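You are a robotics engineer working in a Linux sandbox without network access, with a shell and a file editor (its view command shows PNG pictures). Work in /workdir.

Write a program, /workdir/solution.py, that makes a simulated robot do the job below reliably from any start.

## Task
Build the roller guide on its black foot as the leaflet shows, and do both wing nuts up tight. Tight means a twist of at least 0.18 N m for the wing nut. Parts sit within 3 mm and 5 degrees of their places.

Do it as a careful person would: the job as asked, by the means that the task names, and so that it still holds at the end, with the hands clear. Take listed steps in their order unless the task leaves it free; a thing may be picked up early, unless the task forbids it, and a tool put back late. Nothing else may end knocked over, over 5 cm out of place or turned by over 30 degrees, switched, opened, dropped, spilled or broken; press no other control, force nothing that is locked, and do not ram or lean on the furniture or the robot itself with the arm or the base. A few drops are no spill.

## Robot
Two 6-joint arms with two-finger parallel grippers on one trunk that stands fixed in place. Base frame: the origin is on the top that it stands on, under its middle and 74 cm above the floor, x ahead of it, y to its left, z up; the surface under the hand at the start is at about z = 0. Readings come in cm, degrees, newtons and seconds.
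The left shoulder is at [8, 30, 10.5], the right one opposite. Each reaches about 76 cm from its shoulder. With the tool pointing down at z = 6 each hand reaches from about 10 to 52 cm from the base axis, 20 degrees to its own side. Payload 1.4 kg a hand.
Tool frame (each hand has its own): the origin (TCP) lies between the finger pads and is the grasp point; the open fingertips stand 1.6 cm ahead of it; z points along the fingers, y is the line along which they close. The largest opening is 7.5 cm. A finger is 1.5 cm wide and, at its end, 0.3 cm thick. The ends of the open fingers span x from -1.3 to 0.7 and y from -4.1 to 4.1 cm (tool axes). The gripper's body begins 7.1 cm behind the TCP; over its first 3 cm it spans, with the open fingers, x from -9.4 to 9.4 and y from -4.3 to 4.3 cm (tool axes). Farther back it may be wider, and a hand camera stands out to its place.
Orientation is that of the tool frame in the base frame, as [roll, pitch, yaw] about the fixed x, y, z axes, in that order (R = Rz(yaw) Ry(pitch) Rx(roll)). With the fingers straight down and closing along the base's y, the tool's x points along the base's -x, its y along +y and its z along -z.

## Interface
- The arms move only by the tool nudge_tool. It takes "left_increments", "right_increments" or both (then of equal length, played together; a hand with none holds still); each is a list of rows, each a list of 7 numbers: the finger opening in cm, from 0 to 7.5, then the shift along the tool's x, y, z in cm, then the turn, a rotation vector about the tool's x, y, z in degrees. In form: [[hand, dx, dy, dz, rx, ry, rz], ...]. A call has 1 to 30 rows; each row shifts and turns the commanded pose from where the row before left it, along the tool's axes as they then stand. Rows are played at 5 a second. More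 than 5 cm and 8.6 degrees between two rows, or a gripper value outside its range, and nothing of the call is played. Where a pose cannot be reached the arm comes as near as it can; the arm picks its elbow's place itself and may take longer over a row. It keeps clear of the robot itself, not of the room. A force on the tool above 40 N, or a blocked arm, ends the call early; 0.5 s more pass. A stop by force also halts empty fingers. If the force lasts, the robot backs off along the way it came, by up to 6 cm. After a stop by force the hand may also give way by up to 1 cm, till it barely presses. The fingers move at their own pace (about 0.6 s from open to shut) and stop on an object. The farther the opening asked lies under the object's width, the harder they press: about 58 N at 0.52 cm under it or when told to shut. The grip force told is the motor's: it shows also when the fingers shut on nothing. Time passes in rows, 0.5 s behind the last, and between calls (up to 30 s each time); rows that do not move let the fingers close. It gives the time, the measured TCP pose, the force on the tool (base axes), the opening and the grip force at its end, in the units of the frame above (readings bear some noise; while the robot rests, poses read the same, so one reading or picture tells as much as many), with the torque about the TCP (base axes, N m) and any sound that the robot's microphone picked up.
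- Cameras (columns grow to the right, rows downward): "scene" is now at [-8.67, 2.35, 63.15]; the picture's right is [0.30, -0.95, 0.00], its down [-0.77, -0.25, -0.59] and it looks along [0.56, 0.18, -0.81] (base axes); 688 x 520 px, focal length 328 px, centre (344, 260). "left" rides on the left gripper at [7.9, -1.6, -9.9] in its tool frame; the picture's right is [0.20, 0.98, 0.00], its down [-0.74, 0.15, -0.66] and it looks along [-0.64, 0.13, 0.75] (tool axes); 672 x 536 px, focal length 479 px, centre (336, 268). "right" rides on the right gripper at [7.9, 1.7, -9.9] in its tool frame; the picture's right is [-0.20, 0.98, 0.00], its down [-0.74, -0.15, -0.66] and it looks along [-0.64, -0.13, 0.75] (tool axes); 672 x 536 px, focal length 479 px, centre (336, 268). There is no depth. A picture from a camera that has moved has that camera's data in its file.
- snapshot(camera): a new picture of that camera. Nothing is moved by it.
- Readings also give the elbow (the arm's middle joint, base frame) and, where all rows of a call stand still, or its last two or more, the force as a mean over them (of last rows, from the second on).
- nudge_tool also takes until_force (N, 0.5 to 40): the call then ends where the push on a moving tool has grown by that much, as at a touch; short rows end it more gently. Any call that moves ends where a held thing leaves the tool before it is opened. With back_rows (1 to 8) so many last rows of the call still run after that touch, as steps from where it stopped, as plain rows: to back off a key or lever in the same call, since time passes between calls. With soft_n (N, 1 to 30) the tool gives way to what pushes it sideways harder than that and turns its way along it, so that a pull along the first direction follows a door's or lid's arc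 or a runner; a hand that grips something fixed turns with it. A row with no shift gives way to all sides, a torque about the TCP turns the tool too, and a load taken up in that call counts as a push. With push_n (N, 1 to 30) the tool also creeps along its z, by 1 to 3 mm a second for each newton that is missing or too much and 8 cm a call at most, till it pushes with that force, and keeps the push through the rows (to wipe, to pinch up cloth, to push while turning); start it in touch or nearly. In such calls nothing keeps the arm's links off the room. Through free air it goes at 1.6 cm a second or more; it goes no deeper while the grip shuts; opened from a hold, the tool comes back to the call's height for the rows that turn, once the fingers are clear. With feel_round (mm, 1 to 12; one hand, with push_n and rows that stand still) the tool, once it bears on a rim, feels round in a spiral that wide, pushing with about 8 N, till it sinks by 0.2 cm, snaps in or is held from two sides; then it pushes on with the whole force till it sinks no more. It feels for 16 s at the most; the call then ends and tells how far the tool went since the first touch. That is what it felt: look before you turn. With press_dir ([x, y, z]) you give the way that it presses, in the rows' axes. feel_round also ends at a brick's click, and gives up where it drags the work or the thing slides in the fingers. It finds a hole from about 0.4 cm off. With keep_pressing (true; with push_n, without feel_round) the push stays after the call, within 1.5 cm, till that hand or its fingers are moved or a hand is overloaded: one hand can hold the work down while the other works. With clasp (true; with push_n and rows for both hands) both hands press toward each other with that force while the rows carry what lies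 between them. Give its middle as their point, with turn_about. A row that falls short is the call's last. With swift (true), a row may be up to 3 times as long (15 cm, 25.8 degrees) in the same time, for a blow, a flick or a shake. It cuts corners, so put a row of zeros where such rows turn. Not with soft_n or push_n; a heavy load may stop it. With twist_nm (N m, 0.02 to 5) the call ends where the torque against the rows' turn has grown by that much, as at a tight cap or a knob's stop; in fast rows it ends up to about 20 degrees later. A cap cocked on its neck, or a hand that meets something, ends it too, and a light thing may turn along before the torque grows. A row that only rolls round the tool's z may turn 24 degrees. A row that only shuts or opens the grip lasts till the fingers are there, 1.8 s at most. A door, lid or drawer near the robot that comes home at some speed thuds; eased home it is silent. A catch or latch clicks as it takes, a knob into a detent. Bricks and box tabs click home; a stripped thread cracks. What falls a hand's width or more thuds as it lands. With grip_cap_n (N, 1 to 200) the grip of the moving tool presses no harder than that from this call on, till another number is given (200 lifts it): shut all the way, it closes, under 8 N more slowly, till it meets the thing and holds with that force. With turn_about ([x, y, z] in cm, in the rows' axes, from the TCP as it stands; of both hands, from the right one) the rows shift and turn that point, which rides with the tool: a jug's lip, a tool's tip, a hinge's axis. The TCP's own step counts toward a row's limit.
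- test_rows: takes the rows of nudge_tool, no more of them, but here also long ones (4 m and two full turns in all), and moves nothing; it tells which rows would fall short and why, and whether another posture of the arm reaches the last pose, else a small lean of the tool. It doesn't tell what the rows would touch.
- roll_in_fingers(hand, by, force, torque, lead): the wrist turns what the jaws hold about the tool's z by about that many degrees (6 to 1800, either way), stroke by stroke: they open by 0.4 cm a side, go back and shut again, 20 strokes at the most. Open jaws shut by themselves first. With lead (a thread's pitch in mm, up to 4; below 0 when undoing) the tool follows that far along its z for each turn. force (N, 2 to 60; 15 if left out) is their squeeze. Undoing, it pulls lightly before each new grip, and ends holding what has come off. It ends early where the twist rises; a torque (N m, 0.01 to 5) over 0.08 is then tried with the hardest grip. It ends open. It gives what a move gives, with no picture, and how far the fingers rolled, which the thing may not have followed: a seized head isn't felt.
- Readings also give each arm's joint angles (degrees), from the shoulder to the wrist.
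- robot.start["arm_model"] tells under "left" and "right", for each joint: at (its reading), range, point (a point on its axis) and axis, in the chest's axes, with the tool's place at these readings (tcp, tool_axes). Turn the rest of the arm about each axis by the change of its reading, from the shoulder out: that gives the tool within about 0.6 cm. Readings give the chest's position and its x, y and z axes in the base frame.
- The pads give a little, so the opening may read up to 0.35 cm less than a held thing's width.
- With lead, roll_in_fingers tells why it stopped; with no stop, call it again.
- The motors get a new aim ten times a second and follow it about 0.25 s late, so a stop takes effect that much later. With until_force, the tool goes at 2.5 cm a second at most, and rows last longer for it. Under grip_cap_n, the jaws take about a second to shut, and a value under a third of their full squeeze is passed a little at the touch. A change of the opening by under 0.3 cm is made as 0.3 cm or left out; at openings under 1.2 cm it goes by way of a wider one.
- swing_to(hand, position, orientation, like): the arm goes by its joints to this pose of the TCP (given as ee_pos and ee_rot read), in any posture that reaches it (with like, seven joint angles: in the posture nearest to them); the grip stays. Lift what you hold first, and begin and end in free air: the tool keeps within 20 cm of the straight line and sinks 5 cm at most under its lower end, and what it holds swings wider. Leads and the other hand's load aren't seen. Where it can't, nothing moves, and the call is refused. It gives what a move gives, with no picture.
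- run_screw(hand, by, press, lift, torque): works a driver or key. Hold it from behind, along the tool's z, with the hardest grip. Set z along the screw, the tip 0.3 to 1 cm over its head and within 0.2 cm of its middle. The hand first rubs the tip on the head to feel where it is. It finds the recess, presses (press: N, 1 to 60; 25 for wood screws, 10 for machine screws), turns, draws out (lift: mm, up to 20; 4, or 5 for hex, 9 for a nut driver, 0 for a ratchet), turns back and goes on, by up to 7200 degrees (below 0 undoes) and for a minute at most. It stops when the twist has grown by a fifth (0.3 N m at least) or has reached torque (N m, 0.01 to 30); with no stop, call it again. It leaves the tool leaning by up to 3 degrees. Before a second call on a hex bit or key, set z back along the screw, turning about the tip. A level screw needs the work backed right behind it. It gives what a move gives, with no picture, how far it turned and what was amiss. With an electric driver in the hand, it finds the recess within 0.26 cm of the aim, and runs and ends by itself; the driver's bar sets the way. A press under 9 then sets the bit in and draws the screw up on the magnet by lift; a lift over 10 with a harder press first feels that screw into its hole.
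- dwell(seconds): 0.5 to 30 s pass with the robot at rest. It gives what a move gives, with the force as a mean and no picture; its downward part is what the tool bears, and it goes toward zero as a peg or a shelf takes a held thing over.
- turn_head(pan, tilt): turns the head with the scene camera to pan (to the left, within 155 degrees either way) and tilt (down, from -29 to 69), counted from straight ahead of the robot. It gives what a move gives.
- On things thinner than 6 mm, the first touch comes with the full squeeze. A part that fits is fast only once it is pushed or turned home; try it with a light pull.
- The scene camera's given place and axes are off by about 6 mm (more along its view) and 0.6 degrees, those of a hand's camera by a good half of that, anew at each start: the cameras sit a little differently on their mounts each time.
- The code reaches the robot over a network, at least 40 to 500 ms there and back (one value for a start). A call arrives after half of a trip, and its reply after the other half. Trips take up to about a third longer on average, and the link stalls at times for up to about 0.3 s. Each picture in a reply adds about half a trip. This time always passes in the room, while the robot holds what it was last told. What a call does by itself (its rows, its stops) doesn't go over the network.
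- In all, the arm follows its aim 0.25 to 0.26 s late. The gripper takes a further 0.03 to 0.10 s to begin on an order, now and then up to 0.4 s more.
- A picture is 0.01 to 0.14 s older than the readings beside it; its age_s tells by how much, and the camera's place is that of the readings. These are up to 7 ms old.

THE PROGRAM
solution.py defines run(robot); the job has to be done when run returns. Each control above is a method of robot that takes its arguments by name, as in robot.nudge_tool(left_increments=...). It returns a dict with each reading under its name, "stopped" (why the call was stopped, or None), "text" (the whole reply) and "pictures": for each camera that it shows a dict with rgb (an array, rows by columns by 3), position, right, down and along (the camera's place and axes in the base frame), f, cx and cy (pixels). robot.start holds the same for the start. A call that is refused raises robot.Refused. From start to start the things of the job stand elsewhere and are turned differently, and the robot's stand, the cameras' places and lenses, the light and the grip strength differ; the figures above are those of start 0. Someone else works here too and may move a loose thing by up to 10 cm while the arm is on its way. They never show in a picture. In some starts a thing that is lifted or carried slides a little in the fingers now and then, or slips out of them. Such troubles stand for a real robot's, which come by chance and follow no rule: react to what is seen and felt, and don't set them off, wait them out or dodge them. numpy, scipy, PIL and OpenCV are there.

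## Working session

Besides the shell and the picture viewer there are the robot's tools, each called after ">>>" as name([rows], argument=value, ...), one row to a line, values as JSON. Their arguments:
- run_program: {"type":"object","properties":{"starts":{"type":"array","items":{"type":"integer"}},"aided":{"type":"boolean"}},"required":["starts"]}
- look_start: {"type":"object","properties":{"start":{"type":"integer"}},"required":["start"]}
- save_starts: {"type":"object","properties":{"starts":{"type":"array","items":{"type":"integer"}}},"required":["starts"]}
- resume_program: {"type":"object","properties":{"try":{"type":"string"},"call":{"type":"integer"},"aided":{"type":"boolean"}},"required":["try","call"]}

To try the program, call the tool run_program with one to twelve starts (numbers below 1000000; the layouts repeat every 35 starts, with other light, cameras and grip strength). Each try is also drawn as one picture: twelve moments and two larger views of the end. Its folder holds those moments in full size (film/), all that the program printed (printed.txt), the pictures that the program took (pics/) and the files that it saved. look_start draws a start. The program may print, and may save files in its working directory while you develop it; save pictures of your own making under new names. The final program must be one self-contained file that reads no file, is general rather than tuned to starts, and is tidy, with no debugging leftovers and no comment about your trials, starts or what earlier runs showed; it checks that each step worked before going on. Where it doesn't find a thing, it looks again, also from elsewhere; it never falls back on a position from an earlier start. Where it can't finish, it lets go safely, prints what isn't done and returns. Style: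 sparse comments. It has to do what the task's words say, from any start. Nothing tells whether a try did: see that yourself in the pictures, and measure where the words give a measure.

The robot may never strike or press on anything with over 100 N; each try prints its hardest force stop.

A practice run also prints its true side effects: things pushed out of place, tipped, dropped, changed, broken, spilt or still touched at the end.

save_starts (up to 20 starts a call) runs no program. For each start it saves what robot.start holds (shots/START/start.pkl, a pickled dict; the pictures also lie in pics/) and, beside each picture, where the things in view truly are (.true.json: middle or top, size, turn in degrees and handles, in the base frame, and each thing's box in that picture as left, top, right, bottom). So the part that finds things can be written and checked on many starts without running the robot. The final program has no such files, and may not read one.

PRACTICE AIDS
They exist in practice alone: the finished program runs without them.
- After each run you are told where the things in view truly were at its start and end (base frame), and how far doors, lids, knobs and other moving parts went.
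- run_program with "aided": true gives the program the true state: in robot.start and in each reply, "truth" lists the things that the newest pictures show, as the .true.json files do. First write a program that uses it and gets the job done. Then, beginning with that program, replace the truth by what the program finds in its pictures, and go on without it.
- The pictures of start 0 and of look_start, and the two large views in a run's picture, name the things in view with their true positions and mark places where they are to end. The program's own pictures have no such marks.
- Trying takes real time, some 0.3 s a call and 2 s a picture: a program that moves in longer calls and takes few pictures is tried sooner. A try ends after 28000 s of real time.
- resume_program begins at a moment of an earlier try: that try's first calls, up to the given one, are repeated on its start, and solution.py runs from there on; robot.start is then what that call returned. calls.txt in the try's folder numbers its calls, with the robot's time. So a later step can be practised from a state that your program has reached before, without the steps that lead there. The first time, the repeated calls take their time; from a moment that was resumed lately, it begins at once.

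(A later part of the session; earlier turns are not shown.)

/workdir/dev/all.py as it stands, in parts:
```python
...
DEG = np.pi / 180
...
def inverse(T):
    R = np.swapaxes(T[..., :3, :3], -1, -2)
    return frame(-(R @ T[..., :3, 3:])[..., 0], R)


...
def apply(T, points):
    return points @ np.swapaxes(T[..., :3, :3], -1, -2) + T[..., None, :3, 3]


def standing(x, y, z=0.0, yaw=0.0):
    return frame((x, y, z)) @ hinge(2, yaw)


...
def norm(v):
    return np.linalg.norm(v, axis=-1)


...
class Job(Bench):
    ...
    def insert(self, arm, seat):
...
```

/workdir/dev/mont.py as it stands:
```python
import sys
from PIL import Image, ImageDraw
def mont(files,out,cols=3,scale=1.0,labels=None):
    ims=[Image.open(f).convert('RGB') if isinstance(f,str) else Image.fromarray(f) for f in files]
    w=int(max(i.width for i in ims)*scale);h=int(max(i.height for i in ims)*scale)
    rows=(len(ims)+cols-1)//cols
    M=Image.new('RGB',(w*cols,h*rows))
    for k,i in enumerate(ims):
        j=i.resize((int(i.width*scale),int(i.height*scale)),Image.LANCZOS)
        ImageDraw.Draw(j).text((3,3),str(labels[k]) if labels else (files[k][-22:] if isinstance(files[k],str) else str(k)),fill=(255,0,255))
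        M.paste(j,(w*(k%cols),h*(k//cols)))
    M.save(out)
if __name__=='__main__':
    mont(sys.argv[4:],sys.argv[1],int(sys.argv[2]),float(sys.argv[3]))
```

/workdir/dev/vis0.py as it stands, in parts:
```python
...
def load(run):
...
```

```bash
cd /workdir; cat dev/src/j_bench.py
```

```text
# ---------------------------------------------------------------- the bench

HIGH = np.array([0, -25, 65, 100, 0, 0]) * DEG
PARKED = np.array([115, 10, 60, 90, 0, 0]) * DEG
HEAD_SWEEPS = ([(45, 55), (0, 55), (-45, 55)], [(25, 48), (-20, 48), (70, 62), (-75, 66)])
SURE = 3.0
GOOD = {"nut": 0.5, "leaflet": 0.5}
NUDGE, SHOVE = slack(0.25, 0.01, 0.1, 2), slack(1.2, 0.01, 0.1, 8)
SLIDE = np.array([0.12, 0.12, 0.4, 6 * DEG, 6 * DEG, 2 * DEG])


def good(body, fit):
    return fit.score > GOOD.get(body.kind, 0.6)


def merged(sightings):
    """One sighting for each group that shows the same thing, with the merits added up."""
    groups = []
    for sighting in sorted(sightings, key=lambda s: -s.merit):
        reach = 5.0 if sighting.kind in DECKS else 2.4
        group = next((g for g in groups if TINTS[g[0].kind] == TINTS[sighting.kind]
                      and norm(centre(g[0]) - centre(sighting)) < reach), None)
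        group.append(sighting) if group else groups.append([sighting])
    for group in groups:
        parties = ([s for s in group if s.kind == leader.kind and upright(s.pose) == upright(leader.pose)]
                   for leader in group)
        party = max(parties, key=lambda members: sum(s.merit ** 3 for s in members))
        shift = np.mean([centre(s) for s in party], 0) - centre(party[0])
        yield Sighting(sum(s.merit for s in party), party[0].kind, frame(shift * (1, 1, 0)) @ party[0].pose)


def centre(sighting):
    return apply(sighting.pose, SHAPES[sighting.kind].middle[None])[0]


class Bench:
    """The things on the table as far as they are known, and the ways of looking at them."""

    def __init__(self, robot):
        self.robot, self.belief = robot, Belief()
        self.arms = [Arm(robot, name, self.belief) for name in ("left", "right")]
        self.bodies, self.built, self.calibrated = [], [], []
        self.foot = self.leaflet = None
        self.surveys = 0
        for arm in self.arms:
            jaws = self.add("jaws", np.eye(4), slack(0.02, 0.02, 0.1, 0.1), arm)
            view = View(robot.start["pictures"][arm.name], arm, arm.opening)
            fit = view.measure(jaws, [])
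            if fit.score > 0.3:
                self.belief.update(view.relative(jaws), fit)
            self.forget(jaws)

    def add(self, kind, pose, sigmas, holder=None, trust=0.0):
        self.bodies.append(Body(self.belief, kind, pose, sigmas, holder, trust))
        return self.bodies[-1]

    def forget(self, body):
        for child in [other for other in self.bodies if other.holder is body]:
            self.forget(child)
        if body in self.bodies:
            self.bodies.remove(body)
            self.belief.spare.append(body.part)

    def loose(self):
        """The holders and the parts that are neither built in nor held."""
        kept = [self.foot, self.leaflet] + self.built + [arm.load for arm in self.arms]
        return [body for body in self.bodies if body not in kept]

    def obstacles(self, mover, *ignored):
        points = [TRUNK] + [apply(body.pose(), BACKDROP if body is self.leaflet else body.shape.skin)
                            for body in self.bodies if body not in ignored and body.holder not in self.arms]
        return np.vstack(points + [(SOCKET if arm is mover else COLUMN) + arm.base * (1, 1, 0) for arm in self.arms])

    # ------------------------------------------------------------ moving

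    def travel(self, arm, goal, grip=None):
        """Go to a posture, over the things on the table."""
        opening, obstacles = max(arm.opening, grip or 0), self.obstacles(arm)
        path, margin = route(arm, arm.q, goal, opening, obstacles)
        if margin < -0.3:
            ends = [np.r_[q[0], HIGH[1:]] for q in (arm.q, goal)]
            legs = [route(arm, a, b, opening, obstacles) for a, b in zip([arm.q] + ends, ends + [goal])]
            if min(leg[1] for leg in legs) > margin:
                path, margin = np.vstack([leg[0] for leg in legs]), min(leg[1] for leg in legs)
        if margin < -0.3:
            say('route margin', margin)
        self.move(arm, path, 3.5, grip=grip)

    def move(self, arm, path, pace, **options):
        if not arm.follow(path, pace, **options):
            raise Setback(f"the {arm.name} arm was stopped: {arm.stopped}")

    def rise(self, arm, height, pace=1.5):
        """Lift the hand, drawing it back where it cannot go straight up."""
        start = arm.pose()
        for back in (0, 0.25, 0.6, 1.2):
            way = height * (Z - back * unit((start[:3, 3] - arm.base) * (1, 1, 0)))
            path = arm.line(raised(start, min(height, 2.0)), frame(way) @ start)
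            if arm.room(path[-1]) > DEG:
                break
        self.move(arm, path.clip(arm.low + 0.5 * DEG, arm.high - 0.5 * DEG), pace)

    def park(self, arm):
        parked = PARKED * (np.sign(arm.base[1]), 1, 1, 1, 1, 1)
        if norm(arm.q - parked) > 10 * DEG:
            high = np.r_[arm.q[0], HIGH[1:]]
            rise = route(arm, arm.q, high, arm.opening, self.obstacles(arm))[0] if self.bodies else high
            self.move(arm, np.vstack([rise, np.r_[parked[0], HIGH[1:]], parked]), 4.0)

    # ------------------------------------------------------------ the scene camera

    def survey(self):
        """Find everything anew, with the arms out of the way."""
        for arm in self.arms:
            self.park(arm)
        pictures = []
        for pan, tilt in HEAD_SWEEPS[self.surveys % 2]:
            self.robot.turn_head(pan=pan, tilt=tilt)
            pictures.append(Picture(self.robot.snapshot(camera="scene")["pictures"]["scene"]))
        self.surveys += 1
        if not self.leaflet:
            self.leaflet = self.add("leaflet", locate_leaflet(pictures), slack(1.2, 0.05, 0.5, 2))
        for body in self.loose():
            self.forget(body)
        tops = [self.table_in(picture) for picture in pictures]
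        bigs = [list(filter(self.on_bench, top.big_things())) for top in tops]
        decks = {s.kind: s for s in sorted(merged(sum(bigs, [])), key=lambda s: s.merit)}.values()
        for deck in decks:
            self.enter(deck._replace(merit=deck.merit / len(tops)), 1.1)
        if not self.foot:
            raise Lost("the foot was not seen")
        parts = []
        for top, own in zip(tops, bigs):
            own = dict(next((s for s in own if s.kind == deck.kind and norm(centre(s) - centre(deck)) < 4), deck)[1:]
                       for deck in decks)
            foot = nearest_twin(own.get("foot", self.foot.pose()), self.foot.pose())
            top.hide([cloud for body in self.built for cloud in clouds(body.kind, foot @ body.local())], 0.9)
            parts += filter(self.on_bench, top.parts(own.items()))
        for part in sorted(merged(parts), key=lambda s: -s.merit):
            self.enter(part._replace(merit=part.merit / len(tops)), 1.1)
        say('survey', *['%s(%.0f,%.0f)%.1f' % (b.kind[:3], *b.middle()[:2], b.trust) for b in self.bodies])

    def table_in(self, picture):
        top = TopView(picture, picture.pose, (-25, -70), (88, 85))
        for arm in self.arms:
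            top.hide(arm_clouds(arm, arm.q, arm.opening), 1.2)
        top.hide([solid.corners for solid in POLE], 1.5)
        top.hide([apply(self.leaflet.pose(), np.array(leaflet(18)))], 1.0)
        return top

    def on_bench(self, sighting):
        place = centre(sighting)
        behind = apply(inverse(self.leaflet.pose()), place[None])[0, 0]
        return -68 < behind < 16 and min(norm(place - arm.base) for arm in self.arms) < 75

    def enter(self, sighting, error):
        """Take a sighting into the list of things."""
        trust, kind, pose = sighting
        if kind == "foot":
            if not self.foot:
                far_end_first = pose if pose[:2, 0] @ (self.arms[0].base - pose[:3, 3])[:2] > 0 else pose @ hinge(2, np.pi)
                self.foot = self.add(kind, far_end_first, slack(error, yaw=4), trust=trust)
            elif not self.foot.trust or norm(centre(sighting) - self.foot.middle()) < 15:
                pose = nearest_twin(pose, self.foot.pose())
                if norm(gap(pose, self.foot.pose()) * (1, 1, 0, 0, 0, 12)) > 3.5:
                    self.foot.reset(pose, slack(1.6, yaw=6))
            return
        for holder in self.bodies:
            nested, nests = NESTS.get(holder.kind, (None, ()))
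            for nest in nests if nested == kind and upright(pose) else ():
                if norm(pose[:3, 3] - apply(holder.pose(), np.array([nest]))[0]) < 2.2 and abs(pose[2, 3] - nest[2]) < 0.1:
                    for twin in [b for b in self.bodies if b.holder is holder and norm(b.local()[:3, 3] - nest) < 1]:
                        self.forget(twin)
                    self.add(kind, frame(nest), slack(0.1, 0.02, 1.0 if kind == "axle" else 0.2), holder, trust)
                    return
        if trust < 0.35 and any(body.trust > trust and norm(apply(body.pose(), body.shape.skin) - centre(sighting)).min()
                                < 1.6 for body in self.loose() if body.kind not in DECKS or pose[2, 3] < 0.75):
            return
        yaw = 30 if kind == "nut" else 12 if not upright(pose) else 0 if kind in ROUND else 5
        body = self.add(kind, pose, slack(error, yaw=yaw), trust=trust)
        if kind in ("stand", "board"):
            for nest in NESTS[kind][1]:
                self.enter(Sighting(0.01, NESTS[kind][0], body.pose() @ frame(nest)), error)

    # ------------------------------------------------------------ the hand cameras

    def look(self, arm):
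        view = View(self.robot.snapshot(camera=arm.name)["pictures"][arm.name], arm, arm.opening)
        arm.q = view.q
        return view

    def track(self, view, body, *drifts, wary=False):
        """Learn from a body in a picture; if it fits badly, allow that it has drifted. Gives the fit."""
        fit, drifted = view.measure(body, self.bodies), None
        for drift in drifts:
            if wary or fit.score < 0.75:
                other = view.measure(body, self.bodies, drift)
                if other.score > max(fit.score + 0.07, 0.45) and other.length > 0.6 * fit.length:
                    fit, drifted = other, drift
        before = body.local()
        if fit.score > 0.45 and (body.trust >= SURE or good(body, fit)):
            if drifted is not None:
                body.loosen(drifted)
            self.belief.update(view.relative(body), fit)
            body.trust = SURE
        note(body, fit, before, drifted)
        return fit

    def look_round(self, view, part, radius=13.0):
        """Make sure of the things that stand near a part; the large ones come first."""
        place = part.middle()
        near = [body for body in self.loose() + [self.foot, self.leaflet] if body is not part and (
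            body is part.holder or norm(apply(body.pose(), body.shape.skin) - place).min() < radius)]
        doubtful = []
        for body in sorted(near, key=lambda body: (body is not part.holder, -body.shape.radius)):
            if body.kind in DECKS or body.trust < SURE:
                fit = self.track(view, body, *[NUDGE] * (body.kind in DECKS))
                if body.trust < SURE and fit.share > 0.7 and body.kind in GRIPS and not body.holder:
                    doubtful.append(body)
        return doubtful

    def spot(self, view, place):
        """Enter the loose parts that a hand camera sees around a place."""
        top = TopView(view, view.camera(), place[:2] - 17, place[:2] + 17, view.gripper())
        decks = [(body.kind, body.pose()) for body in self.bodies if body.kind in DECKS]
        top.hide([apply(self.leaflet.pose(), np.array(leaflet(18)))], 1.0)
        top.hide([solid.corners + arm.base * (1, 1, 0) for arm in self.arms for solid in ARM_BASE] + [POLE[0].corners], 1.0)
        top.hide([cloud for body in self.built for cloud in clouds(body.kind, body.pose())], 0.3)
        for sighting in filter(self.on_bench, top.parts(decks)):
            twins = [body for body in self.loose() if TINTS[body.kind] == TINTS[sighting.kind]
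                     and norm(body.middle() - centre(sighting)) < 2.8]
            if all(twin.trust < SURE for twin in twins):
                for twin in twins:
                    self.forget(twin)
                say('spotted', sighting.kind, centre(sighting), sighting.merit)
                self.enter(sighting._replace(merit=1 + sighting.merit), 0.7)

    def viewpoints(self, arm, place, count):
        """Postures, unlike one another, from which the hand camera sees a place."""
        bearing = np.arctan2(*(place - arm.base)[1::-1])
        yaw, pitch, distance = np.array(list(itertools.product(
            (0, 45, -45, 80, -80), (10, 0, 25, 40, 55), (24, 20, 29)))).T
        sight = unit(arm.nominal_mount[:3, 2] + 0.3 * Z + 0.1 * X)
        q = arm.reach(frame(place) @ pointing(bearing + yaw * DEG, pitch * DEG)
                      @ frame(-arm.nominal_mount[:3, 3] - np.outer(distance, sight)))
        free = (arm.room(q) > 4 * DEG) & (apply(arm.true(q), hand_corners(arm, OPEN))[..., 2].min(1) > 8.5)
        free[free] = clearance(arm, q[free], OPEN, self.obstacles(arm)) > 3.0
        q, costs, chosen = q[free], (pitch / 90 + (distance > 25) * 0.4)[free], []
        for _ in range(min(count, len(q))):
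            apart = np.min([norm(q - other) for other in chosen], 0) if chosen else -awkwardness(arm, q)
            chosen.append(q[np.argmax(apart - costs - 9 * (apart == 0) * bool(chosen))])
        for _ in range(len(chosen)):
            yield chosen.pop(int(np.argmin(norm(np.array(chosen) - arm.q)) if _ else 0))

    def ready(self, arm, part):
        """Clear the way for an arm; at its first use, learn its errors by looking at a thing from all round."""
        for other in self.arms:
            if other is not arm:
                self.park(other)
        if arm not in self.calibrated:
            mark = self.foot if norm(self.foot.middle() - arm.base) < 56 else part
            seen = 0
            for q in self.viewpoints(arm, mark.middle() * (1, 1, 0.5), 7):
                self.travel(arm, q, OPEN)
                view = self.look(arm)
                seen += good(mark, self.track(view, mark, SHOVE))
            if seen < 3:
                raise Lost(f"the {mark.kind} is not where it was seen")
            self.calibrated.append(arm)
```

```bash
cd /workdir; cat dev/src/k_job.py dev/debug.py dev/harness.py dev/build.sh dev/ed.py dev/lib.py
```

```text
# ---------------------------------------------------------------- the job

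ATTEMPTS = 9
OFFSETS = np.array([(0, 0), (0, 0), (0.14, 0), (-0.14, 0), (0, 0.14), (0, -0.14)])
PRESS, TWIST = 20.0, 0.55


class Job(Bench):
    def __init__(self, robot):
        super().__init__(robot)
        self.todo, self.loose_nuts = list(SEATS), []
        self.stale, self.doubt, self.ground = True, 0.0, None

    def build(self):
        while self.todo:
            seat = self.todo[0]
            self.persist(self.fill, seat)
            self.todo.pop(0)
            keep(self)
        for nut in self.built[-2:]:
            self.persist(self.screw, nut)
        self.stand_clear()

    def persist(self, step, *arguments):
        for attempt in range(ATTEMPTS):
            self.doubt = 0.6 * attempt
            try:
                if attempt:
                    self.recover()
                if self.stale:
                    self.survey()
                    self.stale = False
                return step(*arguments)
            except (Setback, self.robot.Refused) as setback:
                say('SETBACK', setback)
                self.stale |= isinstance(setback, Lost)
                last = setback
        raise Setback(last)

    def recover(self):
        """Get the hands up out of whatever they were doing."""
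        for arm in self.arms:
            if arm.load and not self.holds(arm):
                self.forget(arm.load)
                arm.load, self.stale = None, True
            if not arm.load and arm.grip == 0:
                arm.set_grip(arm.opening + 1.4)
            lowest = arm.pose()[2, 3] - (5.5 if arm.load else 1.6)
            if lowest < OVER_PINS - 1:
                self.rise(arm, min(OVER_PINS - lowest, 6.0))

    def holds(self, arm):
        return arm.opening > arm.load.width - 0.42

    def stand_clear(self):
        self.recover()
        for arm in self.arms:
            self.park(arm)

    # ------------------------------------------------------------ taking parts

    def fill(self, seat):
        for _ in range(4):
            holder = next((arm for arm in self.arms if arm.load), None)
            if holder:
                return self.insert(holder, seat)
            self.fetch(seat)
        raise Setback(f"the {seat.kind} could not be brought within reach")

    def candidate(self, kind):
        """The part to go for: a sure and near one, or failing that a thing of its colour."""
        for wanted in (lambda body: body.kind == kind,
                       lambda body: TINTS[body.kind] == TINTS[kind] and body.trust < 1 and not body.holder):
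            parts = list(filter(wanted, self.loose()))
            if parts:
                return min(parts, key=lambda body: norm(body.middle() - self.arms[0].base) / 100
                           - min(body.trust, 0.3) * 4 + body.failures)
        raise Lost(f"no {kind} was seen")

    def choices(self):
        """The arms, each with the cost of putting it to work."""
        return [(arm, 0.7 * (arm not in self.calibrated) + 0.8 * (abs(arm.q[0]) > 110 * DEG)) for arm in self.arms]

    def plan(self, part, seat):
        """How to take a part to its seat, or else to a free place from which that can be done."""
        obstacles, foot = {arm: self.obstacles(arm, part) for arm in self.arms}, self.foot.pose()
        arms, tilts = self.choices(), TILTS
        fitters = arms
        if seat.kind == "nut":
            fitters = [(arm, cost) for arm, cost in arms if stroke_range(arm, foot, seat.x, obstacles[arm])]
            tilts = [0.0]
        goals = seat_poses(foot, seat)
        direct = best_transfer(fitters, part.kind, part.pose(), goals, obstacles, tilts, self.doubt)
        if direct or part.kind == "axle":
            return direct
        for spot in self.free_places(part, fitters):
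            for yaw in (0,) if part.kind in ROUND else (0, 45 * DEG, -45 * DEG, 90 * DEG):
                pose = spot @ hinge(2, yaw)
                if best_transfer(fitters, part.kind, pose, goals, obstacles, tilts[:13]):
                    turns = SPINS if part.kind != "rail" else SPINS[::12]
                    relay = best_transfer(arms, part.kind, part.pose(), pose @ hinge(2, turns), obstacles, TILTS, self.doubt)
                    if relay:
                        return relay

    def free_places(self, part, fitters):
        """Some free places on the table, handy both from a part and for the arms that would fit it."""
        known = [body.middle() for body in self.bodies] + [arm.base for arm in self.arms]
        hull = ConvexHull(np.array(known)[:, :2]).equations
        places = np.mgrid[8:56:2.5, -40:50:2.5, 0:1].reshape(3, -1).T
        room = KDTree(self.obstacles(None, part) * (1, 1, 0)).query(places)[0] - part.shape.radius
        free = (room > 2.0) & ((places[:, :2] @ hull[:, :2].T + hull[:, 2]).max(1) < -2)
        taker = min(self.arms, key=lambda arm: norm(part.middle() - arm.base))
        for arm, _ in fitters:
            reach = [norm((places - one.base)[:, :2]) for one in (arm, taker)]
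            costs = (np.abs(reach[0] - 31) - 6).clip(0) + 0.7 * (reach[1] - 38).clip(0) + 1.5 * (6 - room).clip(0)
            costs = np.where(free, costs + 0.1 * norm(places - part.middle()), np.inf)
            for _ in range(4):
                k = costs.argmin()
                if costs[k] < np.inf:
                    yield standing(*places[k], np.arctan2(*(places[k] - arm.base)[1::-1]))
                    costs[norm(places - places[k]) < 6] = np.inf

    def fetch(self, seat):
        part = self.candidate(seat.kind)
        part.failures += 1
        transfer = self.plan(part, seat) if part.kind == seat.kind else None
        say('plan', part.kind, part.middle(), *show(transfer))
        for _ in range(4):
            arm = transfer.arm if transfer else min(self.arms, key=lambda arm: norm(part.middle() - arm.base))
            self.ready(arm, part)
            if transfer:
                self.travel(arm, arm.reach(above(part.pose() @ transfer.flip @ transfer.grasp, 5)), transfer.width + 1.6)
            else:
                for q in self.viewpoints(arm, part.middle(), 1):
                    self.travel(arm, q, OPEN)
            part = self.inspect(arm, part, seat.kind)
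            transfer = self.plan(part, seat)
            say('replan', *show(transfer))
            if not transfer:
                raise Setback(f"no way to take the {part.kind}")
            step = gap(above(part.pose() @ transfer.flip @ transfer.grasp, 5), arm.pose())
            if transfer.arm is arm and norm(step[:3]) < 2.5 and norm(step[3:]) < 20 * DEG:
                break
        else:
            raise Setback(f"the {part.kind} could not be approached")
        part.reframe(transfer.flip)
        self.pick(arm, part, transfer)
        if transfer.goal[2, 3] < 0.1:
            self.set_down(arm, transfer.goal)

    def inspect(self, arm, part, kind):
        """Make sure of a part under the hand, or find one of the wanted kind nearby."""
        view, place = self.look(arm), part.middle()
        doubtful = self.look_round(view, part)
        found = good(part, self.track(view, part, NUDGE if part.holder else SHOVE))
        if not found and part.holder and part.holder.trust < SURE:
            raise Lost(f"the {part.holder.kind} is not where it was seen")
        for body in doubtful + [part] * (not found):
            self.forget(body)
        if doubtful or not found:
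            self.spot(view, place)
        if found and part.kind == kind:
            return part
        for other in sorted(self.loose(), key=lambda body: norm(body.middle() - place)):
            if other.kind == kind and 1 <= other.trust < SURE and good(other, self.track(view, other)):
                return other
        raise Setback(f"no {kind} where one was expected")

    def pick(self, arm, part, transfer):
        def tool():
            return part.pose() @ transfer.grasp

        self.move(arm, arm.line(above(tool(), 2.5), tool()), 1.2, grip=transfer.width + 1.6)
        for _ in range(2):
            if self.track(self.look(arm), part, NUDGE, SHOVE).score < 0.35:
                self.forget(part)
                raise Setback(f"the {part.kind} is not between the fingers")
            miss = gap(arm.pose(), tool())[:3]
            say('at grasp', miss * 10)
            if norm(miss) < 0.25:
                break
            self.move(arm, arm.line(raised(tool(), 1.0 + norm(miss)), tool()), 0.8)
        arm.set_grip(0)
        say('shut', arm.opening, arm.force)
        if abs(arm.opening - transfer.width + 0.1) > 0.35:
            self.forget(part)
            raise Lost(f"the fingers did not close on the {part.kind}")
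        part.hand_to(arm)
        arm.load, part.width = part, transfer.width
        pinched = apply(part.local() @ transfer.grasp, PAD[None])[0]
        part.origin = frame(-pinched[1] * Y) @ part.origin
        part.loosen([0.1, 0.1, 0.05, 2 * DEG, 2 * DEG, 0 if part.kind in ROUND else 3 * DEG])
        self.rise(arm, 4)
        self.check_load(arm, self.look(arm))
        say('in hand', gap(part.local(), inverse(transfer.grasp)) * [10, 10, 10, 57.3, 57.3, 57.3])

    def check_load(self, arm, view):
        if not self.holds(arm):
            raise Lost(f"the {arm.load.kind} slipped out")
        if self.track(view, arm.load, SLIDE, wary=True).score < 0.5:
            self.track(view, arm.load, 3 * SLIDE)

    def let_go(self, arm, pose, sigmas, holder=None):
        part, arm.load = arm.load, None
        arm.set_grip(part.width + 1.4)
        part.reset(pose, sigmas, holder)
        return part

    def set_down(self, arm, goal):
        part = arm.load
        self.travel(arm, arm.reach(raised(goal, 4) @ inverse(part.local())))
        view = self.look(arm)
        self.check_load(arm, view)
        self.look_round(view, part)
        self.move(arm, arm.line(*(raised(goal, z) @ inverse(part.local()) for z in (1.0, -0.2))), 0.6)
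        say('set down', part.pose()[:3, 3], arm.force)
        self.let_go(arm, standing(*part.pose()[:2, 3], 0, heading(goal)), slack(0.3, yaw=0 if part.kind in ROUND else 6))
        part.failures = -1
        self.rise(arm, 4)

    # ------------------------------------------------------------ fitting parts

    def check_foot(self, view):
        self.foot.loosen(slack(0.02, 0, 0, 0.1))
        fit = self.track(view, self.foot, NUDGE, SHOVE)
        if fit.score < 0.45:
            raise Lost("the foot is not where it was")

    def pins(self, seat):
        """The axles that a seat's part must go over."""
        return [body for body in self.built if body.kind == "axle" and seat.kind != "axle"
                and abs(body.local()[0, 3] - seat.x) < 1 and seat.kind != "rail"]

    def seat_pose(self, seat, spin, height):
        """The pose of a part on its way to its seat, in line with the top of the axle if there is one."""
        x, y = next((apply(pin.local(), 5.2 * Z[None])[0, :2] for pin in self.pins(seat)), (seat.x, 0))
        return self.foot.pose() @ standing(x, y, height, spin)

    def insert(self, arm, seat):
        part, foot, obstacles = arm.load, self.foot.pose(), self.obstacles(arm)
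        goals = seat_poses(foot, seat)
        if seat.kind == "nut":
            span = stroke_range(arm, foot, seat.x, obstacles)
            if not span:
                raise Setback("the nut cannot be turned there")
            spin = span[0] + np.pi - tool_yaw(inverse(part.local())) - heading(foot)
        else:
            k, _ = cheapest(arm, putting(goals, inverse(part.local())), part.width + 1.4, obstacles, doubt=self.doubt,
                            least=0.4)
            if k is None:
                raise Setback(f"no way to bring the {part.kind} to its seat")
            spin = heading(inverse(foot) @ goals[k])

        def tool(height):
            return self.seat_pose(seat, spin, height) @ inverse(part.local())

        def check():
            view = self.look(arm)
            self.check_load(arm, view)
            self.check_foot(view)
            for pin in self.pins(seat):
                self.track(view, pin)
            say('   miss', self.miss(part, seat))

        def bottom():
            return (inverse(self.foot.pose()) @ part.pose())[2, 3]

        for pin in self.pins(seat):
            pin.loosen(slack(0.01, 0, 0.8))
        self.travel(arm, arm.reach(tool(max(seat.top + 1.8, OVER_PINS))))
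        check()
        holes = np.array([(x, 0, 0) for x in (STUDS if seat.kind == "rail" else (0,))])
        for offset in OFFSETS:
            self.move(arm, arm.line(tool(seat.top + 1.0), tool(seat.top + 0.35)), 1.0)
            check()
            shift = np.r_[offset, 0] @ turn(-tool_yaw(arm.pose()) * Z)
            say('aim', arm.aim_at(apply(part.local(), holes), apply(self.seat_pose(seat, spin, seat.top), holes) + shift, 0.06))
            depth = min(0.75, seat.top - seat.release)
            self.move(arm, arm.sink(part.local()[:3, 3], bottom() - seat.top + depth), 0.2)
            say('sunk', self.miss(part, seat), arm.force)
            if seat.kind == "nut":
                break
            if bottom() < seat.top - 0.3:
                self.move(arm, arm.line(tool(seat.release)), 0.3)
                check()
                if bottom() < seat.release + 0.35:
                    break
        else:
            raise Setback(f"the {part.kind} did not go on")
        if seat.kind == "nut":
            return self.start_nut(arm, seat, span)
        self.let_go(arm, inverse(self.foot.pose()) @ self.seat_pose(seat, spin, seat.rest),
                    slack(0.06, 0.03, 1.2 if seat.kind == "axle" else 0.5, 0.5 * (seat.kind == "rail")), self.foot)
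        self.built.append(part)
        self.rise(arm, 4)
        self.confirm(arm, part)

    def confirm(self, arm, part):
        """See that a part has come to rest at its seat."""
        others = self.viewpoints(arm, part.middle(), 2)
        while True:
            view = self.look(arm)
            self.check_foot(view)
            fit = self.track(view, part)
            truly(self, part)
            if fit.score > 0.5:
                return
            q = next(others, None)
            if q is None:
                self.built.remove(part)
                self.forget(part)
                raise Lost(f"the {part.kind} is not at its seat")
            self.travel(arm, q, OPEN)

    # ------------------------------------------------------------ wing nuts

    def turning(self, arm, x, height, yaws):
        """The postures that hold a nut at a height on a stud, with the hand at some yaws."""
        place = apply(self.foot.pose(), np.array([(x, 0, height + GRIPS["nut"][0])]))[0]
        return arm.reach(frame(place) @ pointing(yaws, 0) @ frame(-PAD))

    def start_nut(self, arm, seat, span):
        """Give a nut that has been set on its stud its first half turn, and run it down."""
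        nut = arm.load
        held = nut.local()
        angles = np.linspace(0, np.pi, 27)[1:]
        spin = heading(inverse(self.foot.pose()) @ nut.pose())
        path = arm.reach(self.foot.pose() @ standing(seat.x, 0, 6.25) @ hinge(2, spin - angles) @ inverse(held))
        arm.play(arm.lead(path))
        self.let_go(arm, standing(seat.x, 0, 6.45, heading(inverse(self.foot.pose()) @ nut.pose())),
                    slack(0.03, 0.12, 1.0, 8), self.foot)
        self.built.append(nut)
        self.screw(nut, arm)

    def screw(self, nut, arm=None):
        """Turn a nut down half a turn at a time, the last turns gently, till it is tight."""
        x = nut.local()[0, 3].round(1)
        x = min(STUDS, key=lambda stud: abs(stud - x))
        spans = {one: stroke_range(one, self.foot.pose(), x, self.obstacles(one, nut)) for one in self.arms}
        fresh = arm is None
        arm = arm or min((choice for choice in self.choices() if spans[choice[0]]), key=lambda choice: choice[1])[0]
        low, high = spans[arm]
        for stroke in range(24):
            def start():
                return min(low + 25 * DEG + (heading(nut.pose()) - low - 25 * DEG) % np.pi, high)

            height = max(nut.local()[2, 3], 6.0) + 0.15
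            if fresh:
                self.ready(arm, nut)
                self.travel(arm, self.turning(arm, x, height + 2.0, start()), NUT_OPENING)
                self.check_foot(self.look(arm))
                fresh = False
            yaws = np.linspace(low + wrap(tool_yaw(arm.pose()) - low - 100 * DEG) + 100 * DEG, start(), 20)
            arm.set_grip(NUT_OPENING) if arm.grip != NUT_OPENING else None
            self.move(arm, self.turning(arm, x, height + 0.5, yaws), 3.0)
            view = self.look(arm)
            self.check_foot(view)
            fit = self.track(view, nut, slack(0.02, 0.15, 1, 20))
            truly(self, nut)
            self.move(arm, self.turning(arm, x, height, np.array([start()])), 0.4)
            arm.set_grip(0)
            say('stroke', stroke, 'z', nut.local()[2, 3], 'from', (start() - low) / DEG, 'w', arm.opening, 'tool z', arm.pose()[2, 3] - self.foot.pose()[2, 3])
            if arm.opening < 0.8:
                self.built.remove(nut)
                self.forget(nut)
                raise Lost("the nut is not on its stud")
            before = tool_yaw(arm.pose())
            gentle = nut.turned > 8.5 * np.pi or nut.local()[2, 3] < 6.12
            tight = self.wind(arm, nut, x, height, start(), low, gentle)
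            angle = (before - tool_yaw(arm.pose()) + 0.5) % (2 * np.pi) - 0.5
            nut.turned += angle
            nut.origin = nut.origin @ standing(0, 0, -0.05 * angle / np.pi * (not tight), -angle)
            nut.loosen(slack(0.005, 0.01, 0.1, 5))
            self.foot.loosen(slack(0.08, 0, 0, 0.8))
            arm.relax() if gentle else None
            arm.set_grip(NUT_OPENING)
            if tight:
                self.rise(arm, 2.5)
                view = self.look(arm)
                self.check_foot(view)
                self.track(view, nut, slack(0.02, 0.15, 1, 20))
                truly(self, nut)
                return
        raise Setback("the nut does not get tight")

    def wind(self, arm, nut, x, height, start, end, gentle):
        """One stroke. A gentle one presses the foot down and goes by steps. True if the nut got tight."""
        if not gentle:
            yaws = np.linspace(start, end, int((start - end) / (7 * DEG)) + 2)[1:]
            arm.play(arm.lead(self.turning(arm, x, height - 0.1, yaws)))
            say('   wound', arm.force, arm.torque)
            return False
        steps = np.linspace(start, end, int((start - end) / (16 * DEG)) + 2)
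        log = []
        for a, b in zip(np.r_[start, steps], steps):
            path = self.turning(arm, x, height, np.linspace(a, b, 4))
            if not arm.play(path + arm.pushing(path, PAD, PRESS)):
                raise Setback(f"the {arm.name} arm was stopped: {arm.stopped}")
            log.append('%.2f/%.0f' % (arm.torque[2], (arm.aim - arm.q)[5] / DEG))
            if arm.torque[2] > 0.35:
                before = heading(self.foot.pose())
                self.track(self.look(arm), self.foot, NUDGE, SHOVE, wary=True)
                log.append('(%.1f)' % (wrap(before - heading(self.foot.pose())) / DEG))
                if arm.torque[2] > TWIST or wrap(before - heading(self.foot.pose())) > 3 * DEG:
                    say('   tight', *log, arm.force)
                    return True
        say('   gentle', *log, arm.force)
        return False


def run(robot):
    job = Job(robot)
    try:
        job.build()
    except Setback as setback:
        print("Not finished:", setback, "- still to do:", [seat.kind for seat in job.todo])
def note(body, fit, before, drifted):
    d = gap(body.local(), before)
    say('   see', '%s %.2f/%d/%.1f' % (body.kind, fit.score, fit.length, fit.surprise), np.r_[d[:3] * 10, d[3:] / DEG].round(1), 'DRIFT %.2f' % drifted[0] if drifted is not None else '')
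def show(t):
    return ['none'] if not t else [t.arm.name, 'cost %.1f tilt %.0f' % (t.cost, np.arccos(-t.grasp[2, 2]) / DEG), 'goal', t.goal[:3, 3]]
NAMES = {'guide foot': 'foot', 'steel axle': 'axle', 'thrust washer': 'washer', 'bronze bush': 'bush', 'guide roller': 'roller', 'spacer': 'spacer', 'top rail': 'rail', 'wing nut': 'nut'}
def truly(job, part):
    T = PROXY.truth or []
    f = [t for t in T if t['name'] == 'guide foot']
    if f:
        F = standing(*f[0]['centre'][:2], 0, f[0]['yaw'] * DEG); F = nearest_twin(F, job.foot.pose())
        c = [(apply(inverse(F), np.array([t['centre']]))[0], t) for t in T if NAMES.get(t['name']) == part.kind]
        c = [(p, t) for p, t in c if norm(p[:2] - part.local()[:2, 3]) < 2.5]
        say('TRUE', part.kind, *['%s tilt %s yaw %s' % (p.round(2), t['tilt'], t['yaw']) for p, t in c], 'foot', f[0]['centre'][:2], f[0]['yaw'])
def _miss(job, b, seat):
    P = inverse(job.seat_pose(seat, 0, 0)) @ b.pose(); return np.r_[P[:3, 3] * 10, P[:2, 2] / DEG].round(1)
Job.miss = _miss


# ======== development harness
import pickle as _pickle, sys as _sys, types as _types, traceback as _tb, time as _time, os as _os
np.set_printoptions(precision=3, suppress=True, linewidth=200)
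_mod = _types.ModuleType('job'); _sys.modules['job'] = _mod
for _k, _v in list(globals().items()):
    if isinstance(_v, type) and _v.__module__ == __name__:
        _v.__module__ = 'job'; setattr(_mod, _k, _v)
LOG = []
class Proxy:
    def __init__(s, robot):
        s.robot, s.start, s.Refused, s.n, s.truth, s.time = robot, robot.start, robot.Refused, 0, robot.start.get('truth'), robot.start.get('time', 0)
        s.rec('start', {}, robot.start)
    def rec(s, name, kw, r):
        d = {k: v for k, v in r.items() if k != 'pictures'}
        d['pictures'] = {c: {a: b for a, b in p.items() if a != 'rgb'} for c, p in r.get('pictures', {}).items()}
        d['call'], d['kw'], d['n'] = name, kw, s.n
        LOG.append(d)
        if r.get('truth'): s.truth = r['truth']
        s.time = r.get('time', s.time); s.text = r.get('text')
        if r.get('stopped'): say('STOP', r['stopped'][:90])
    def __getattr__(s, name):
        def call(**kw):
            s.n += 1
            try: r = getattr(s.robot, name)(**kw)
            except s.Refused as e:
                LOG.append(dict(call=name, kw=kw, n=s.n, refused=str(e), pictures={})); say('REFUSED', name, e); raise
            s.rec(name, kw, r)
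            return r
        return call
PROXY = None
def say(*a):
    print('%3d %4.0f' % (PROXY.n, PROXY.time) if PROXY else '', *[('%.2f' % x if isinstance(x, float) else x) for x in a])
class _P(_pickle.Pickler):
    def persistent_id(s, o): return 'robot' if isinstance(o, Proxy) else None
class _U(_pickle.Unpickler):
    def persistent_load(s, k): return PROXY
def keep(job):
    with open('state%03d.pkl' % PROXY.n, 'wb') as f: _P(f).dump(job)
def restore(path):
    with open(path, 'rb') as f: return _U(f).load()
_main = run
def run(robot):
    global PROXY
    PROXY = Proxy(robot); t = _time.process_time()
    try: _main(PROXY)
    except Exception: _tb.print_exc(file=_sys.stdout)
    finally:
        _pickle.dump(LOG, open('log.pkl', 'wb')); say('cpu', _time.process_time() - t)
#!/bin/bash
# build.sh [extra.py ...]: development build with the harness
cd /workdir; cat dev/src/*.py dev/debug.py "$@" dev/harness.py > solution.py; python -m py_compile solution.py
def sub(f,a,b):
    p='/workdir/dev/src/'+f;s=open(p).read();assert s.count(a)==1,(f,s.count(a),a);open(p,'w').write(s.replace(a,b))
def cut(f,a,b,new):
    """replace from marker a up to (not including) marker b"""
    p='/workdir/dev/src/'+f;s=open(p).read();assert s.count(a)==1,(f,s.count(a),a);i=s.index(a);j=s.index(b,i+1) if b else len(s);open(p,'w').write(s[:i]+new+s[j:])
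import glob,sys,pickle,json
sys.path.insert(0,'/workdir/dev')
from mont import mont
from PIL import Image
exec(compile(''.join(open(f).read() for f in sorted(glob.glob('/workdir/dev/src/*.py'))),'/workdir/dev/all.py','exec'))
open('/workdir/dev/all.py','w').write(''.join(open(f).read() for f in sorted(glob.glob('/workdir/dev/src/*.py'))))
np.set_printoptions(precision=3,suppress=True,linewidth=200)
def rgb(f): return np.array(Image.open(f).convert('RGB'))
def start(s): return pickle.load(open(f'/workdir/shots/{s}/start.pkl','rb'))
def loadrun(run):
    L=pickle.load(open(run+'/log.pkl','rb')); fs=sorted(f for f in glob.glob(run+'/pics/*.png') if '/000_' not in f)
    for h,p in L[0]['pictures'].items(): p['rgb']=rgb(f'{run}/pics/000_{h}.png')
    out=[];last=None;k=0
    for d in L[1:]:
        if d['pictures']:
            (h,pd),=d['pictures'].items(); out.append(dict(pd,file=fs[k],hand=h,rd=last));k+=1
        else:last=d
    return L,out
def pic(d): return Picture(dict(d,rgb=rgb(d['file'])))
def draw(picture,items,S=3,box=None,gamma=1):
    im=(255*(picture.rgb/255)**gamma).astype(np.uint8)
    px=[(Outline(picture,sh,T,sc).pixels) for sh,T,sc in items]
    if box is None:
        a=np.vstack(px); c=(a.min(0)+a.max(0))/2; r=(a.max(0)-a.min(0)).max()/2+12; box=np.r_[c-r,c+r]
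    x0,y0,x1,y1=np.array(box).astype(int)
    im=np.pad(im,((400,400),(400,400),(0,0)))[y0+400:y1+400,x0+400:x1+400]
    if S>20:S=S/(x1-x0)
    im=cv2.resize(im,None,fx=S,fy=S,interpolation=cv2.INTER_CUBIC)
    for k,p in enumerate(px):
        for u in p: cv2.circle(im,tuple((((u-[x0,y0]+.5)*S-.5)*16).astype(int)),14,[(255,0,0),(0,255,0),(0,255,255)][k%3],-1,cv2.LINE_AA,4)
    return im
exec(open('/workdir/dev/debug.py').read())
def say(*a):print(*[('%.2f' % x if isinstance(x, float) else x) for x in a])
def keep(j):pass
PROXY=None
```

```bash
cd /workdir; ls runs/021_start9 | head -50; grep -n "" runs/021_start9/printed.txt | sed -n '/plan roller/,+75p' | head -90 | cut -c1-170
```

```text
calls.txt
film
film.png
log.pkl
pics
printed.txt
solution.py
state053.pkl
state078.pkl
state1006.pkl
state103.pkl
state133.pkl
state152.pkl
state174.pkl
state194.pkl
state216.pkl
state237.pkl
state845.pkl
state874.pkl
state913.pkl
state932.pkl
state953.pkl
270:237  398 plan roller [12.527 10.479  1.3  ] left cost 0.1 tilt 10 goal [31.252  0.666  3.395]
271:239  401    see foot 0.89/499/2.1 [-0.1  0.1  0.   0.  -0.   0. ] 
272:239  401    see roller 0.82/452/1.1 [ 3.4 -1.2 -0.  -0.  -0.   0. ] 
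273:239  401 replan left cost 0.1 tilt 10 goal [31.191  0.664  3.396]
274:241  404    see roller 0.82/555/5.0 [ 0.1  0.3 -0.  -0.  -0.   0. ] 
275:241  404 at grasp [ 2.799  1.555 -0.548]
276:243  406    see roller 0.82/555/2.9 [-0.3  0.8 -0.  -0.  -0.   0. ] 
277:243  406 at grasp [ 2.898  2.606 -0.771]
278:245  410 shut 3.09 [ 0.37 -1.16  2.57]
279:247  411    see roller 0.84/459/1.0 [ 0.4 -0.4 -0.4 -0.5 -0.7 -0.1] 
280:247  411 in hand [ 1.363 -2.187 -0.034 -0.816 -0.619 -0.076]
281:249  415    see roller 0.82/459/0.9 [-0.   0.1 -0.   0.2  0.  -0.1] 
282:249  415    see foot 0.95/473/1.1 [ 0.  0. -0.  0. -0.  0.] 
283:249  415    see axle 0.82/39/0.6 [-0.   0.   0.   0.1 -0.5 -0. ] 
284:249  415    miss [ 0.7 -4.  78.3 -0.   0.5]
285:251  417    see roller 0.81/459/0.6 [ 0.   0.   0.   0.1 -0.  -0.1] 
286:251  417    see foot 0.97/488/5.5 [ 0.1  0.8 -0.  -0.  -0.  -0.1] 
287:251  417    see axle 0.00/0/0.0 [0. 0. 0. 0. 0. 0.] 
288:251  417    miss [ 1.1 -2.8 62.3  0.   0.1]
289:253  422 aim (np.float64(0.062274583859537436), 2)
290:254  424 sunk [ 2.2 -0.5 53.1 -1.1 -0.7] [ 0.1 -1.1  0.9]
291:256  426    see roller 0.83/459/0.6 [-0.   0.   0.   0.1 -0.  -0.1] 
292:256  426    see foot 0.93/569/1.9 [-0.1 -0.2 -0.   0.  -0.   0. ] 
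293:256  426    see axle 0.00/0/0.0 [0. 0. 0. 0. 0. 0.] 
294:256  426    miss [ 0.7 -0.3 45.6  0.3 -0.2]
295:258  429    see roller 0.81/462/0.4 [-0.   0.   0.   0.  -0.  -0.1] 
296:258  429    see foot 0.98/481/3.1 [-0.1 -0.5  0.   0.   0.   0.1] 
297:258  429    see axle 0.00/0/0.0 [0. 0. 0. 0. 0. 0.] 
298:258  429    miss [ 2.2 -0.5 62.8 -0.3 -0.1]
299:260  433 aim (np.float64(0.014105378890898699), 2)
300:261  436 sunk [ 2.7 -0.  50.9 -1.5  0. ] [-2.4  2.8 -2.2]
301:263  438    see roller 0.83/462/0.3 [ 0.   0.   0.   0.  -0.  -0.1] 
302:263  438    see foot 0.96/568/1.0 [ 0.   0.1 -0.   0.  -0.  -0. ] 
303:263  438    see axle 0.00/0/0.0 [0. 0. 0. 0. 0. 0.] 
304:263  438    miss [ 1.2 -0.8 45.7  0.8 -0.2]
305:265  440    see roller 0.83/462/0.4 [-0.   0.   0.   0.  -0.  -0.1] 
306:265  440    see foot 0.98/485/1.0 [ 0.   0.2 -0.   0.  -0.  -0. ] 
307:265  440    see axle 0.00/0/0.0 [0. 0. 0. 0. 0. 0.] 
308:265  440    miss [ 1.3 -0.8 66.8  0.2 -0. ]
309:272  455 aim (np.float64(0.01622774961738804), 7)
310:273  457 sunk [ 2.2 -1.6 51.9 -0.  -0.6] [-2.3  3.9 -1. ]
311:275  459    see roller 0.82/462/0.3 [ 0.   0.  -0.   0.  -0.  -0.1] 
312:275  459    see foot 0.94/571/1.2 [-0.1  0.2 -0.  -0.  -0.  -0. ] 
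313:275  459    see axle 0.00/0/0.0 [0. 0. 0. 0. 0. 0.] 
314:275  459    miss [ 0.7 -1.3 45.6  0.7 -0.3]
315:277  462    see roller 0.83/462/0.3 [ 0.   0.   0.   0.  -0.  -0.1] 
316:277  462    see foot 0.98/475/0.7 [ 0.1 -0.1 -0.   0.  -0.   0. ] 
317:277  462    see axle 0.00/0/0.0 [0. 0. 0. 0. 0. 0.] 
318:277  462    miss [ 1.9 -0.9 67.7  0.2  0. ]
319:285  478 aim (np.float64(0.2274856569623329), 7)
320:286  480 sunk [ 4.8 -0.7 56.5  0.4 -1.4] [-0.8 -0.7  3.5]
321:288  481    see roller 0.83/462/0.3 [ 0.   0.  -0.   0.  -0.  -0.1] 
322:288  481    see foot 0.99/483/0.7 [ 0.   0.1 -0.   0.  -0.  -0. ] 
323:288  481    see axle 0.00/0/0.0 [0. 0. 0. 0. 0. 0.] 
324:288  481    miss [ 3.4 -1.7 66.8  0.3 -0. ]
325:296  498 aim (np.float64(0.3337555077919983), 7)
326:297  500 sunk [ 4.  -1.7 56.2  1.1 -1. ] [-3.6  3.1  1. ]
327:299  501    see roller 0.83/462/0.3 [-0.   0.   0.   0.  -0.  -0.1] 
328:299  501    see foot 0.98/476/0.4 [-0.  -0.1  0.  -0.  -0.  -0. ] 
329:299  501    see axle 0.00/0/0.0 [0. 0. 0. 0. 0. 0.] 
330:299  501    miss [ 1.7 -1.6 67.7  0.2 -0.2]
331:307  518 aim (np.float64(0.15723722867071713), 7)
332:308  520 sunk [ 5.2 -0.1 56.5  0.6 -1.2] [-0.8  0.5  1.4]
333:308  520 SETBACK the roller did not go on
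334:311  524    see roller 0.84/462/0.3 [-0.  0.  0. -0.  0. -0.] 
335:311  524    see foot 0.93/571/1.4 [ 0.  -0.1 -0.  -0.  -0.   0.1] 
336:311  524    see axle 0.00/0/0.0 [0. 0. 0. 0. 0. 0.] 
337:311  524    miss [ 4.3 -0.2 76.9 -0.3  0. ]
338:313  526    see roller 0.83/462/0.3 [-0.  0.  0.  0.  0. -0.] 
339:313  526    see foot 0.95/604/2.7 [-0.1 -0.4  0.  -0.  -0.   0.1] 
340:313  526    see axle 0.00/0/0.0 [0. 0. 0. 0. 0. 0.] 
341:313  526    miss [ 3.6 -0.1 62.7 -0.1 -0.1]
342:320  540 aim (np.float64(0.0831086925302221), 7)
343:321  542 sunk [ 3.8 -1.1 54.6  1.3 -0.1] [-1.5  0.6  1.1]
344:323  545    see roller 0.83/462/0.2 [-0.  0.  0.  0. -0. -0.] 
345:323  545    see foot 0.92/716/1.5 [ 0.1  0.1 -0.   0.  -0.   0. ] 
764:845 1472 plan roller [ 29.421 -14.641   1.3  ] left cost 0.4 tilt 15 goal [28.656  2.69   3.413]
765:847 1476    see foot 0.84/127/1.9 [-0.3 -0.1  0.   0.   0.   0.1] 
766:847 1476    see tray 0.71/724/2.2 [  1.1 -13.3  -0.    0.   -0.    1.3] 
767:847 1476    see nut 0.68/289/1.1 [ 4.8 -8.6  0.  -0.  -0.  13.1] 
768:847 1476    see spacer 0.45/52/0.5 [0. 0. 0. 0. 0. 0.] 
769:847 1476    see roller 0.86/435/1.0 [ 8.1 -0.6 -0.  -0.  -0.   0. ] 
770:847 1476 replan left cost 0.4 tilt 20 goal [28.329  2.66   3.418]
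771:849 1479    see roller 0.82/543/3.8 [ 0.2  0.1  0.  -0.  -0.   0. ] 
772:849 1479 at grasp [ 4.047 -1.226  2.823]
773:851 1482    see roller 0.83/542/3.1 [ 0. -0. -0. -0. -0.  0.] 
774:851 1482 at grasp [ 1.649 -1.021 -0.536]
775:852 1484 shut 3.09 [ 0.39 -1.05  1.99]
776:854 1485    see roller 0.82/409/1.0 [ 0.4 -0.2 -0.5 -0.  -0.2 -0. ] 
777:854 1485 in hand [ 1.98  -1.794 -0.165  0.154  0.272  0.239]
```

```bash
cd /workdir; grep -E "sunk|miss|aim|TRUE" runs/021_start9/printed.txt | awk '$1>=835 && $1<=915' | cut -c1-150; echo; grep -E "TRUE (bush|washer|axle)" runs/021_start9/printed.txt | cut -c1-150; python - <<'E'
import pickle
L=pickle.load(open('runs/021_start9/log.pkl','rb'))
for d in L:
    if d['n'] in (254,255,261,262,273,274): print(d['n'],d['call'],d.get('left_ee_pos'),d.get('left_contact_force'),d.get('left_wrist_torque'),len(d['kw'].get('left_increments',[])))
E
```

```text
835 1457    miss [ 0.5 -0.7 45.4  1.8 -0. ]
837 1460    miss [ 1.9 -1.1 64.6  0.5  0.2]
839 1464 aim (np.float64(0.013626291399614854), 2)
840 1466 sunk [ 2.9  0.5 50.1  1.4 -0.2] [-1.7  1.7  0.2]
842 1469    miss [-0.4  0.2 31.2  0.8 -0. ]
845 1472 TRUE roller [-3.58 -0.01  3.2 ] tilt 0 yaw -170.0 foot [27.7, 2.5] 144.00
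856 1488    miss [ 2.5 -2.4 80.2  1.6 -0.1]
858 1491    miss [ 2.2 -0.7 57.1  0.3  0.2]
859 1493 aim (np.float64(0.05045969481885812), 1)
860 1495 sunk [ 3.1 -0.7 47.8  0.7  0.3] [-1.8  1.8  0.4]
862 1497    miss [-0.2 -0.8 37.8  0.9  0.6]
864 1500    miss [ 2.7 -0.7 60.6  0.2  0.4]
868 1508 aim (np.float64(0.06886753105176785), 4)
869 1510 sunk [ 3.6 -0.9 48.   2.7  0.9] [ 2.2 -2.2 -0.1]
871 1512    miss [-0.5 -0.7 35.5  0.8  0.3]
874 1515 TRUE roller [0.  0.  3.2] tilt 0 yaw 138.0 foot [27.7, 2.5] 144.00
902 1572    miss [-0.7 -0.4 78.7  0.2 -0. ]
904 1574    miss [-0.6 -1.6 63.8  0.2  0.2]
907 1580 aim (np.float64(0.0553478536773063), 3)
908 1583 sunk [ 0.4  0.4 52.2  0.9 -1.3] [-0.1 -1.   1.8]
910 1586    miss [ 1.  -0.4 31.2  0.1 -0.3]
913 1589 TRUE roller [3.58 0.01 3.2 ] tilt 0 yaw -17.0 foot [27.7, 2.5] 144.00

 53  105 TRUE axle [-3.58 -0.01  3.1 ] tilt 0 yaw -111.0 foot [27.7, 2.5] 144.00
 78  148 TRUE axle [0.  0.  3.1] tilt 0 yaw 174.0 foot [27.7, 2.5] 144.00
103  191 TRUE axle [3.58 0.01 3.1 ] tilt 0 yaw -126.0 foot [27.7, 2.5] 144.00
133  240 TRUE washer [-3.58 -0.01  1.8 ] tilt 0 yaw -125.0 foot [27.7, 2.5] 144.00
152  270 TRUE washer [0.  0.  1.8] tilt 0 yaw -111.0 foot [27.7, 2.5] 144.00
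174  305 TRUE washer [3.58 0.01 1.8 ] tilt 0 yaw -141.0 foot [27.7, 2.5] 144.00
194  335 TRUE bush [-3.58 -0.01  3.3 ] tilt 0 yaw 97.0 foot [27.7, 2.5] 144.00
216  367 TRUE bush [0.  0.  3.3] tilt 0 yaw 49.0 foot [27.7, 2.5] 144.00
237  398 TRUE bush [ 3.64 -0.08  3.3 ] tilt 0 yaw 168.0 foot [27.7, 2.5] 144.00
254 nudge_tool [30.34, 1.91, 7.56] [0.1, -1.1, 0.9] [0.03, 0.0, 0.0] 8
255 nudge_tool [30.41, 1.83, 6.74] [3.5, -3.7, 8.5] [-0.03, 0.01, -0.04] 9
261 nudge_tool [30.39, 1.95, 7.35] [-2.4, 2.8, -2.2] [-0.06, 0.0, -0.02] 8
262 nudge_tool [30.44, 1.94, 6.74] [2.7, -2.0, 5.9] [-0.03, 0.01, 0.02] 8
273 nudge_tool [30.46, 2.06, 7.4] [-2.3, 3.9, -1.0] [0.01, -0.04, -0.01] 6
274 nudge_tool [30.5, 1.93, 6.67] [3.0, -2.7, 9.3] [-0.01, 0.06, -0.02] 9
```

```bash
cd /workdir; python - <<'E'
import sys; sys.path.insert(0,'dev')
from lib import *
L=pickle.load(open('runs/021_start9/log.pkl','rb'))
for d in L:
    if d['n'] in (251,256,263,275,842,862) and d.get('truth'):
        f=[t for t in d['truth'] if t['name']=='guide foot'][0]
        F=standing(*f['centre'][:2],0,f['yaw']*DEG)
        print(d['n'],[(t['name'][-6:],apply(inverse(F),np.array([t['centre']]))[0].round(2).tolist(),t['tilt']) for t in d['truth'] if t['name'] in('guide roller','bronze bush','steel axle') and abs(apply(inverse(F),np.array([t['centre']]))[0][0]-(3.6 if 0 else -3.6))<1.5 and norm(np.array(t['centre'][:2])-f['centre'][:2])<6])
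E
ls runs/021_start9/pics | sed -n '95,104p'
```

```text
251 [('roller', [-3.26, -0.27, 7.7], 1), ('l axle', [-3.58, -0.01, 3.1], 1), ('e bush', [-3.58, -0.01, 3.3], 0)]
256 [('roller', [-3.3, -0.05, 6.0], 1), ('l axle', [-3.58, -0.01, 3.1], 1), ('e bush', [-3.58, -0.01, 3.3], 3)]
263 [('roller', [-3.24, -0.13, 6.0], 1), ('l axle', [-3.58, -0.01, 3.1], 1), ('e bush', [-3.58, -0.01, 3.3], 2)]
275 [('roller', [-3.32, -0.19, 6.0], 1), ('l axle', [-3.58, -0.01, 3.1], 1), ('e bush', [-3.58, -0.01, 3.3], 2)]
842 [('roller', [-3.52, -0.09, 4.6], 1), ('l axle', [-3.58, -0.01, 3.1], 1), ('e bush', [-3.58, -0.01, 3.3], 0)]
862 [('roller', [-3.58, -0.01, 3.2], 0), ('l axle', [-3.58, -0.01, 3.1], 1), ('e bush', [-3.58, -0.01, 3.3], 0)]
1050_right.json
1050_right.png
1052_right.json
1052_right.png
1054_right.json
1054_right.png
1057_right.json
1057_right.png
1059_right.json
1059_right.png
```

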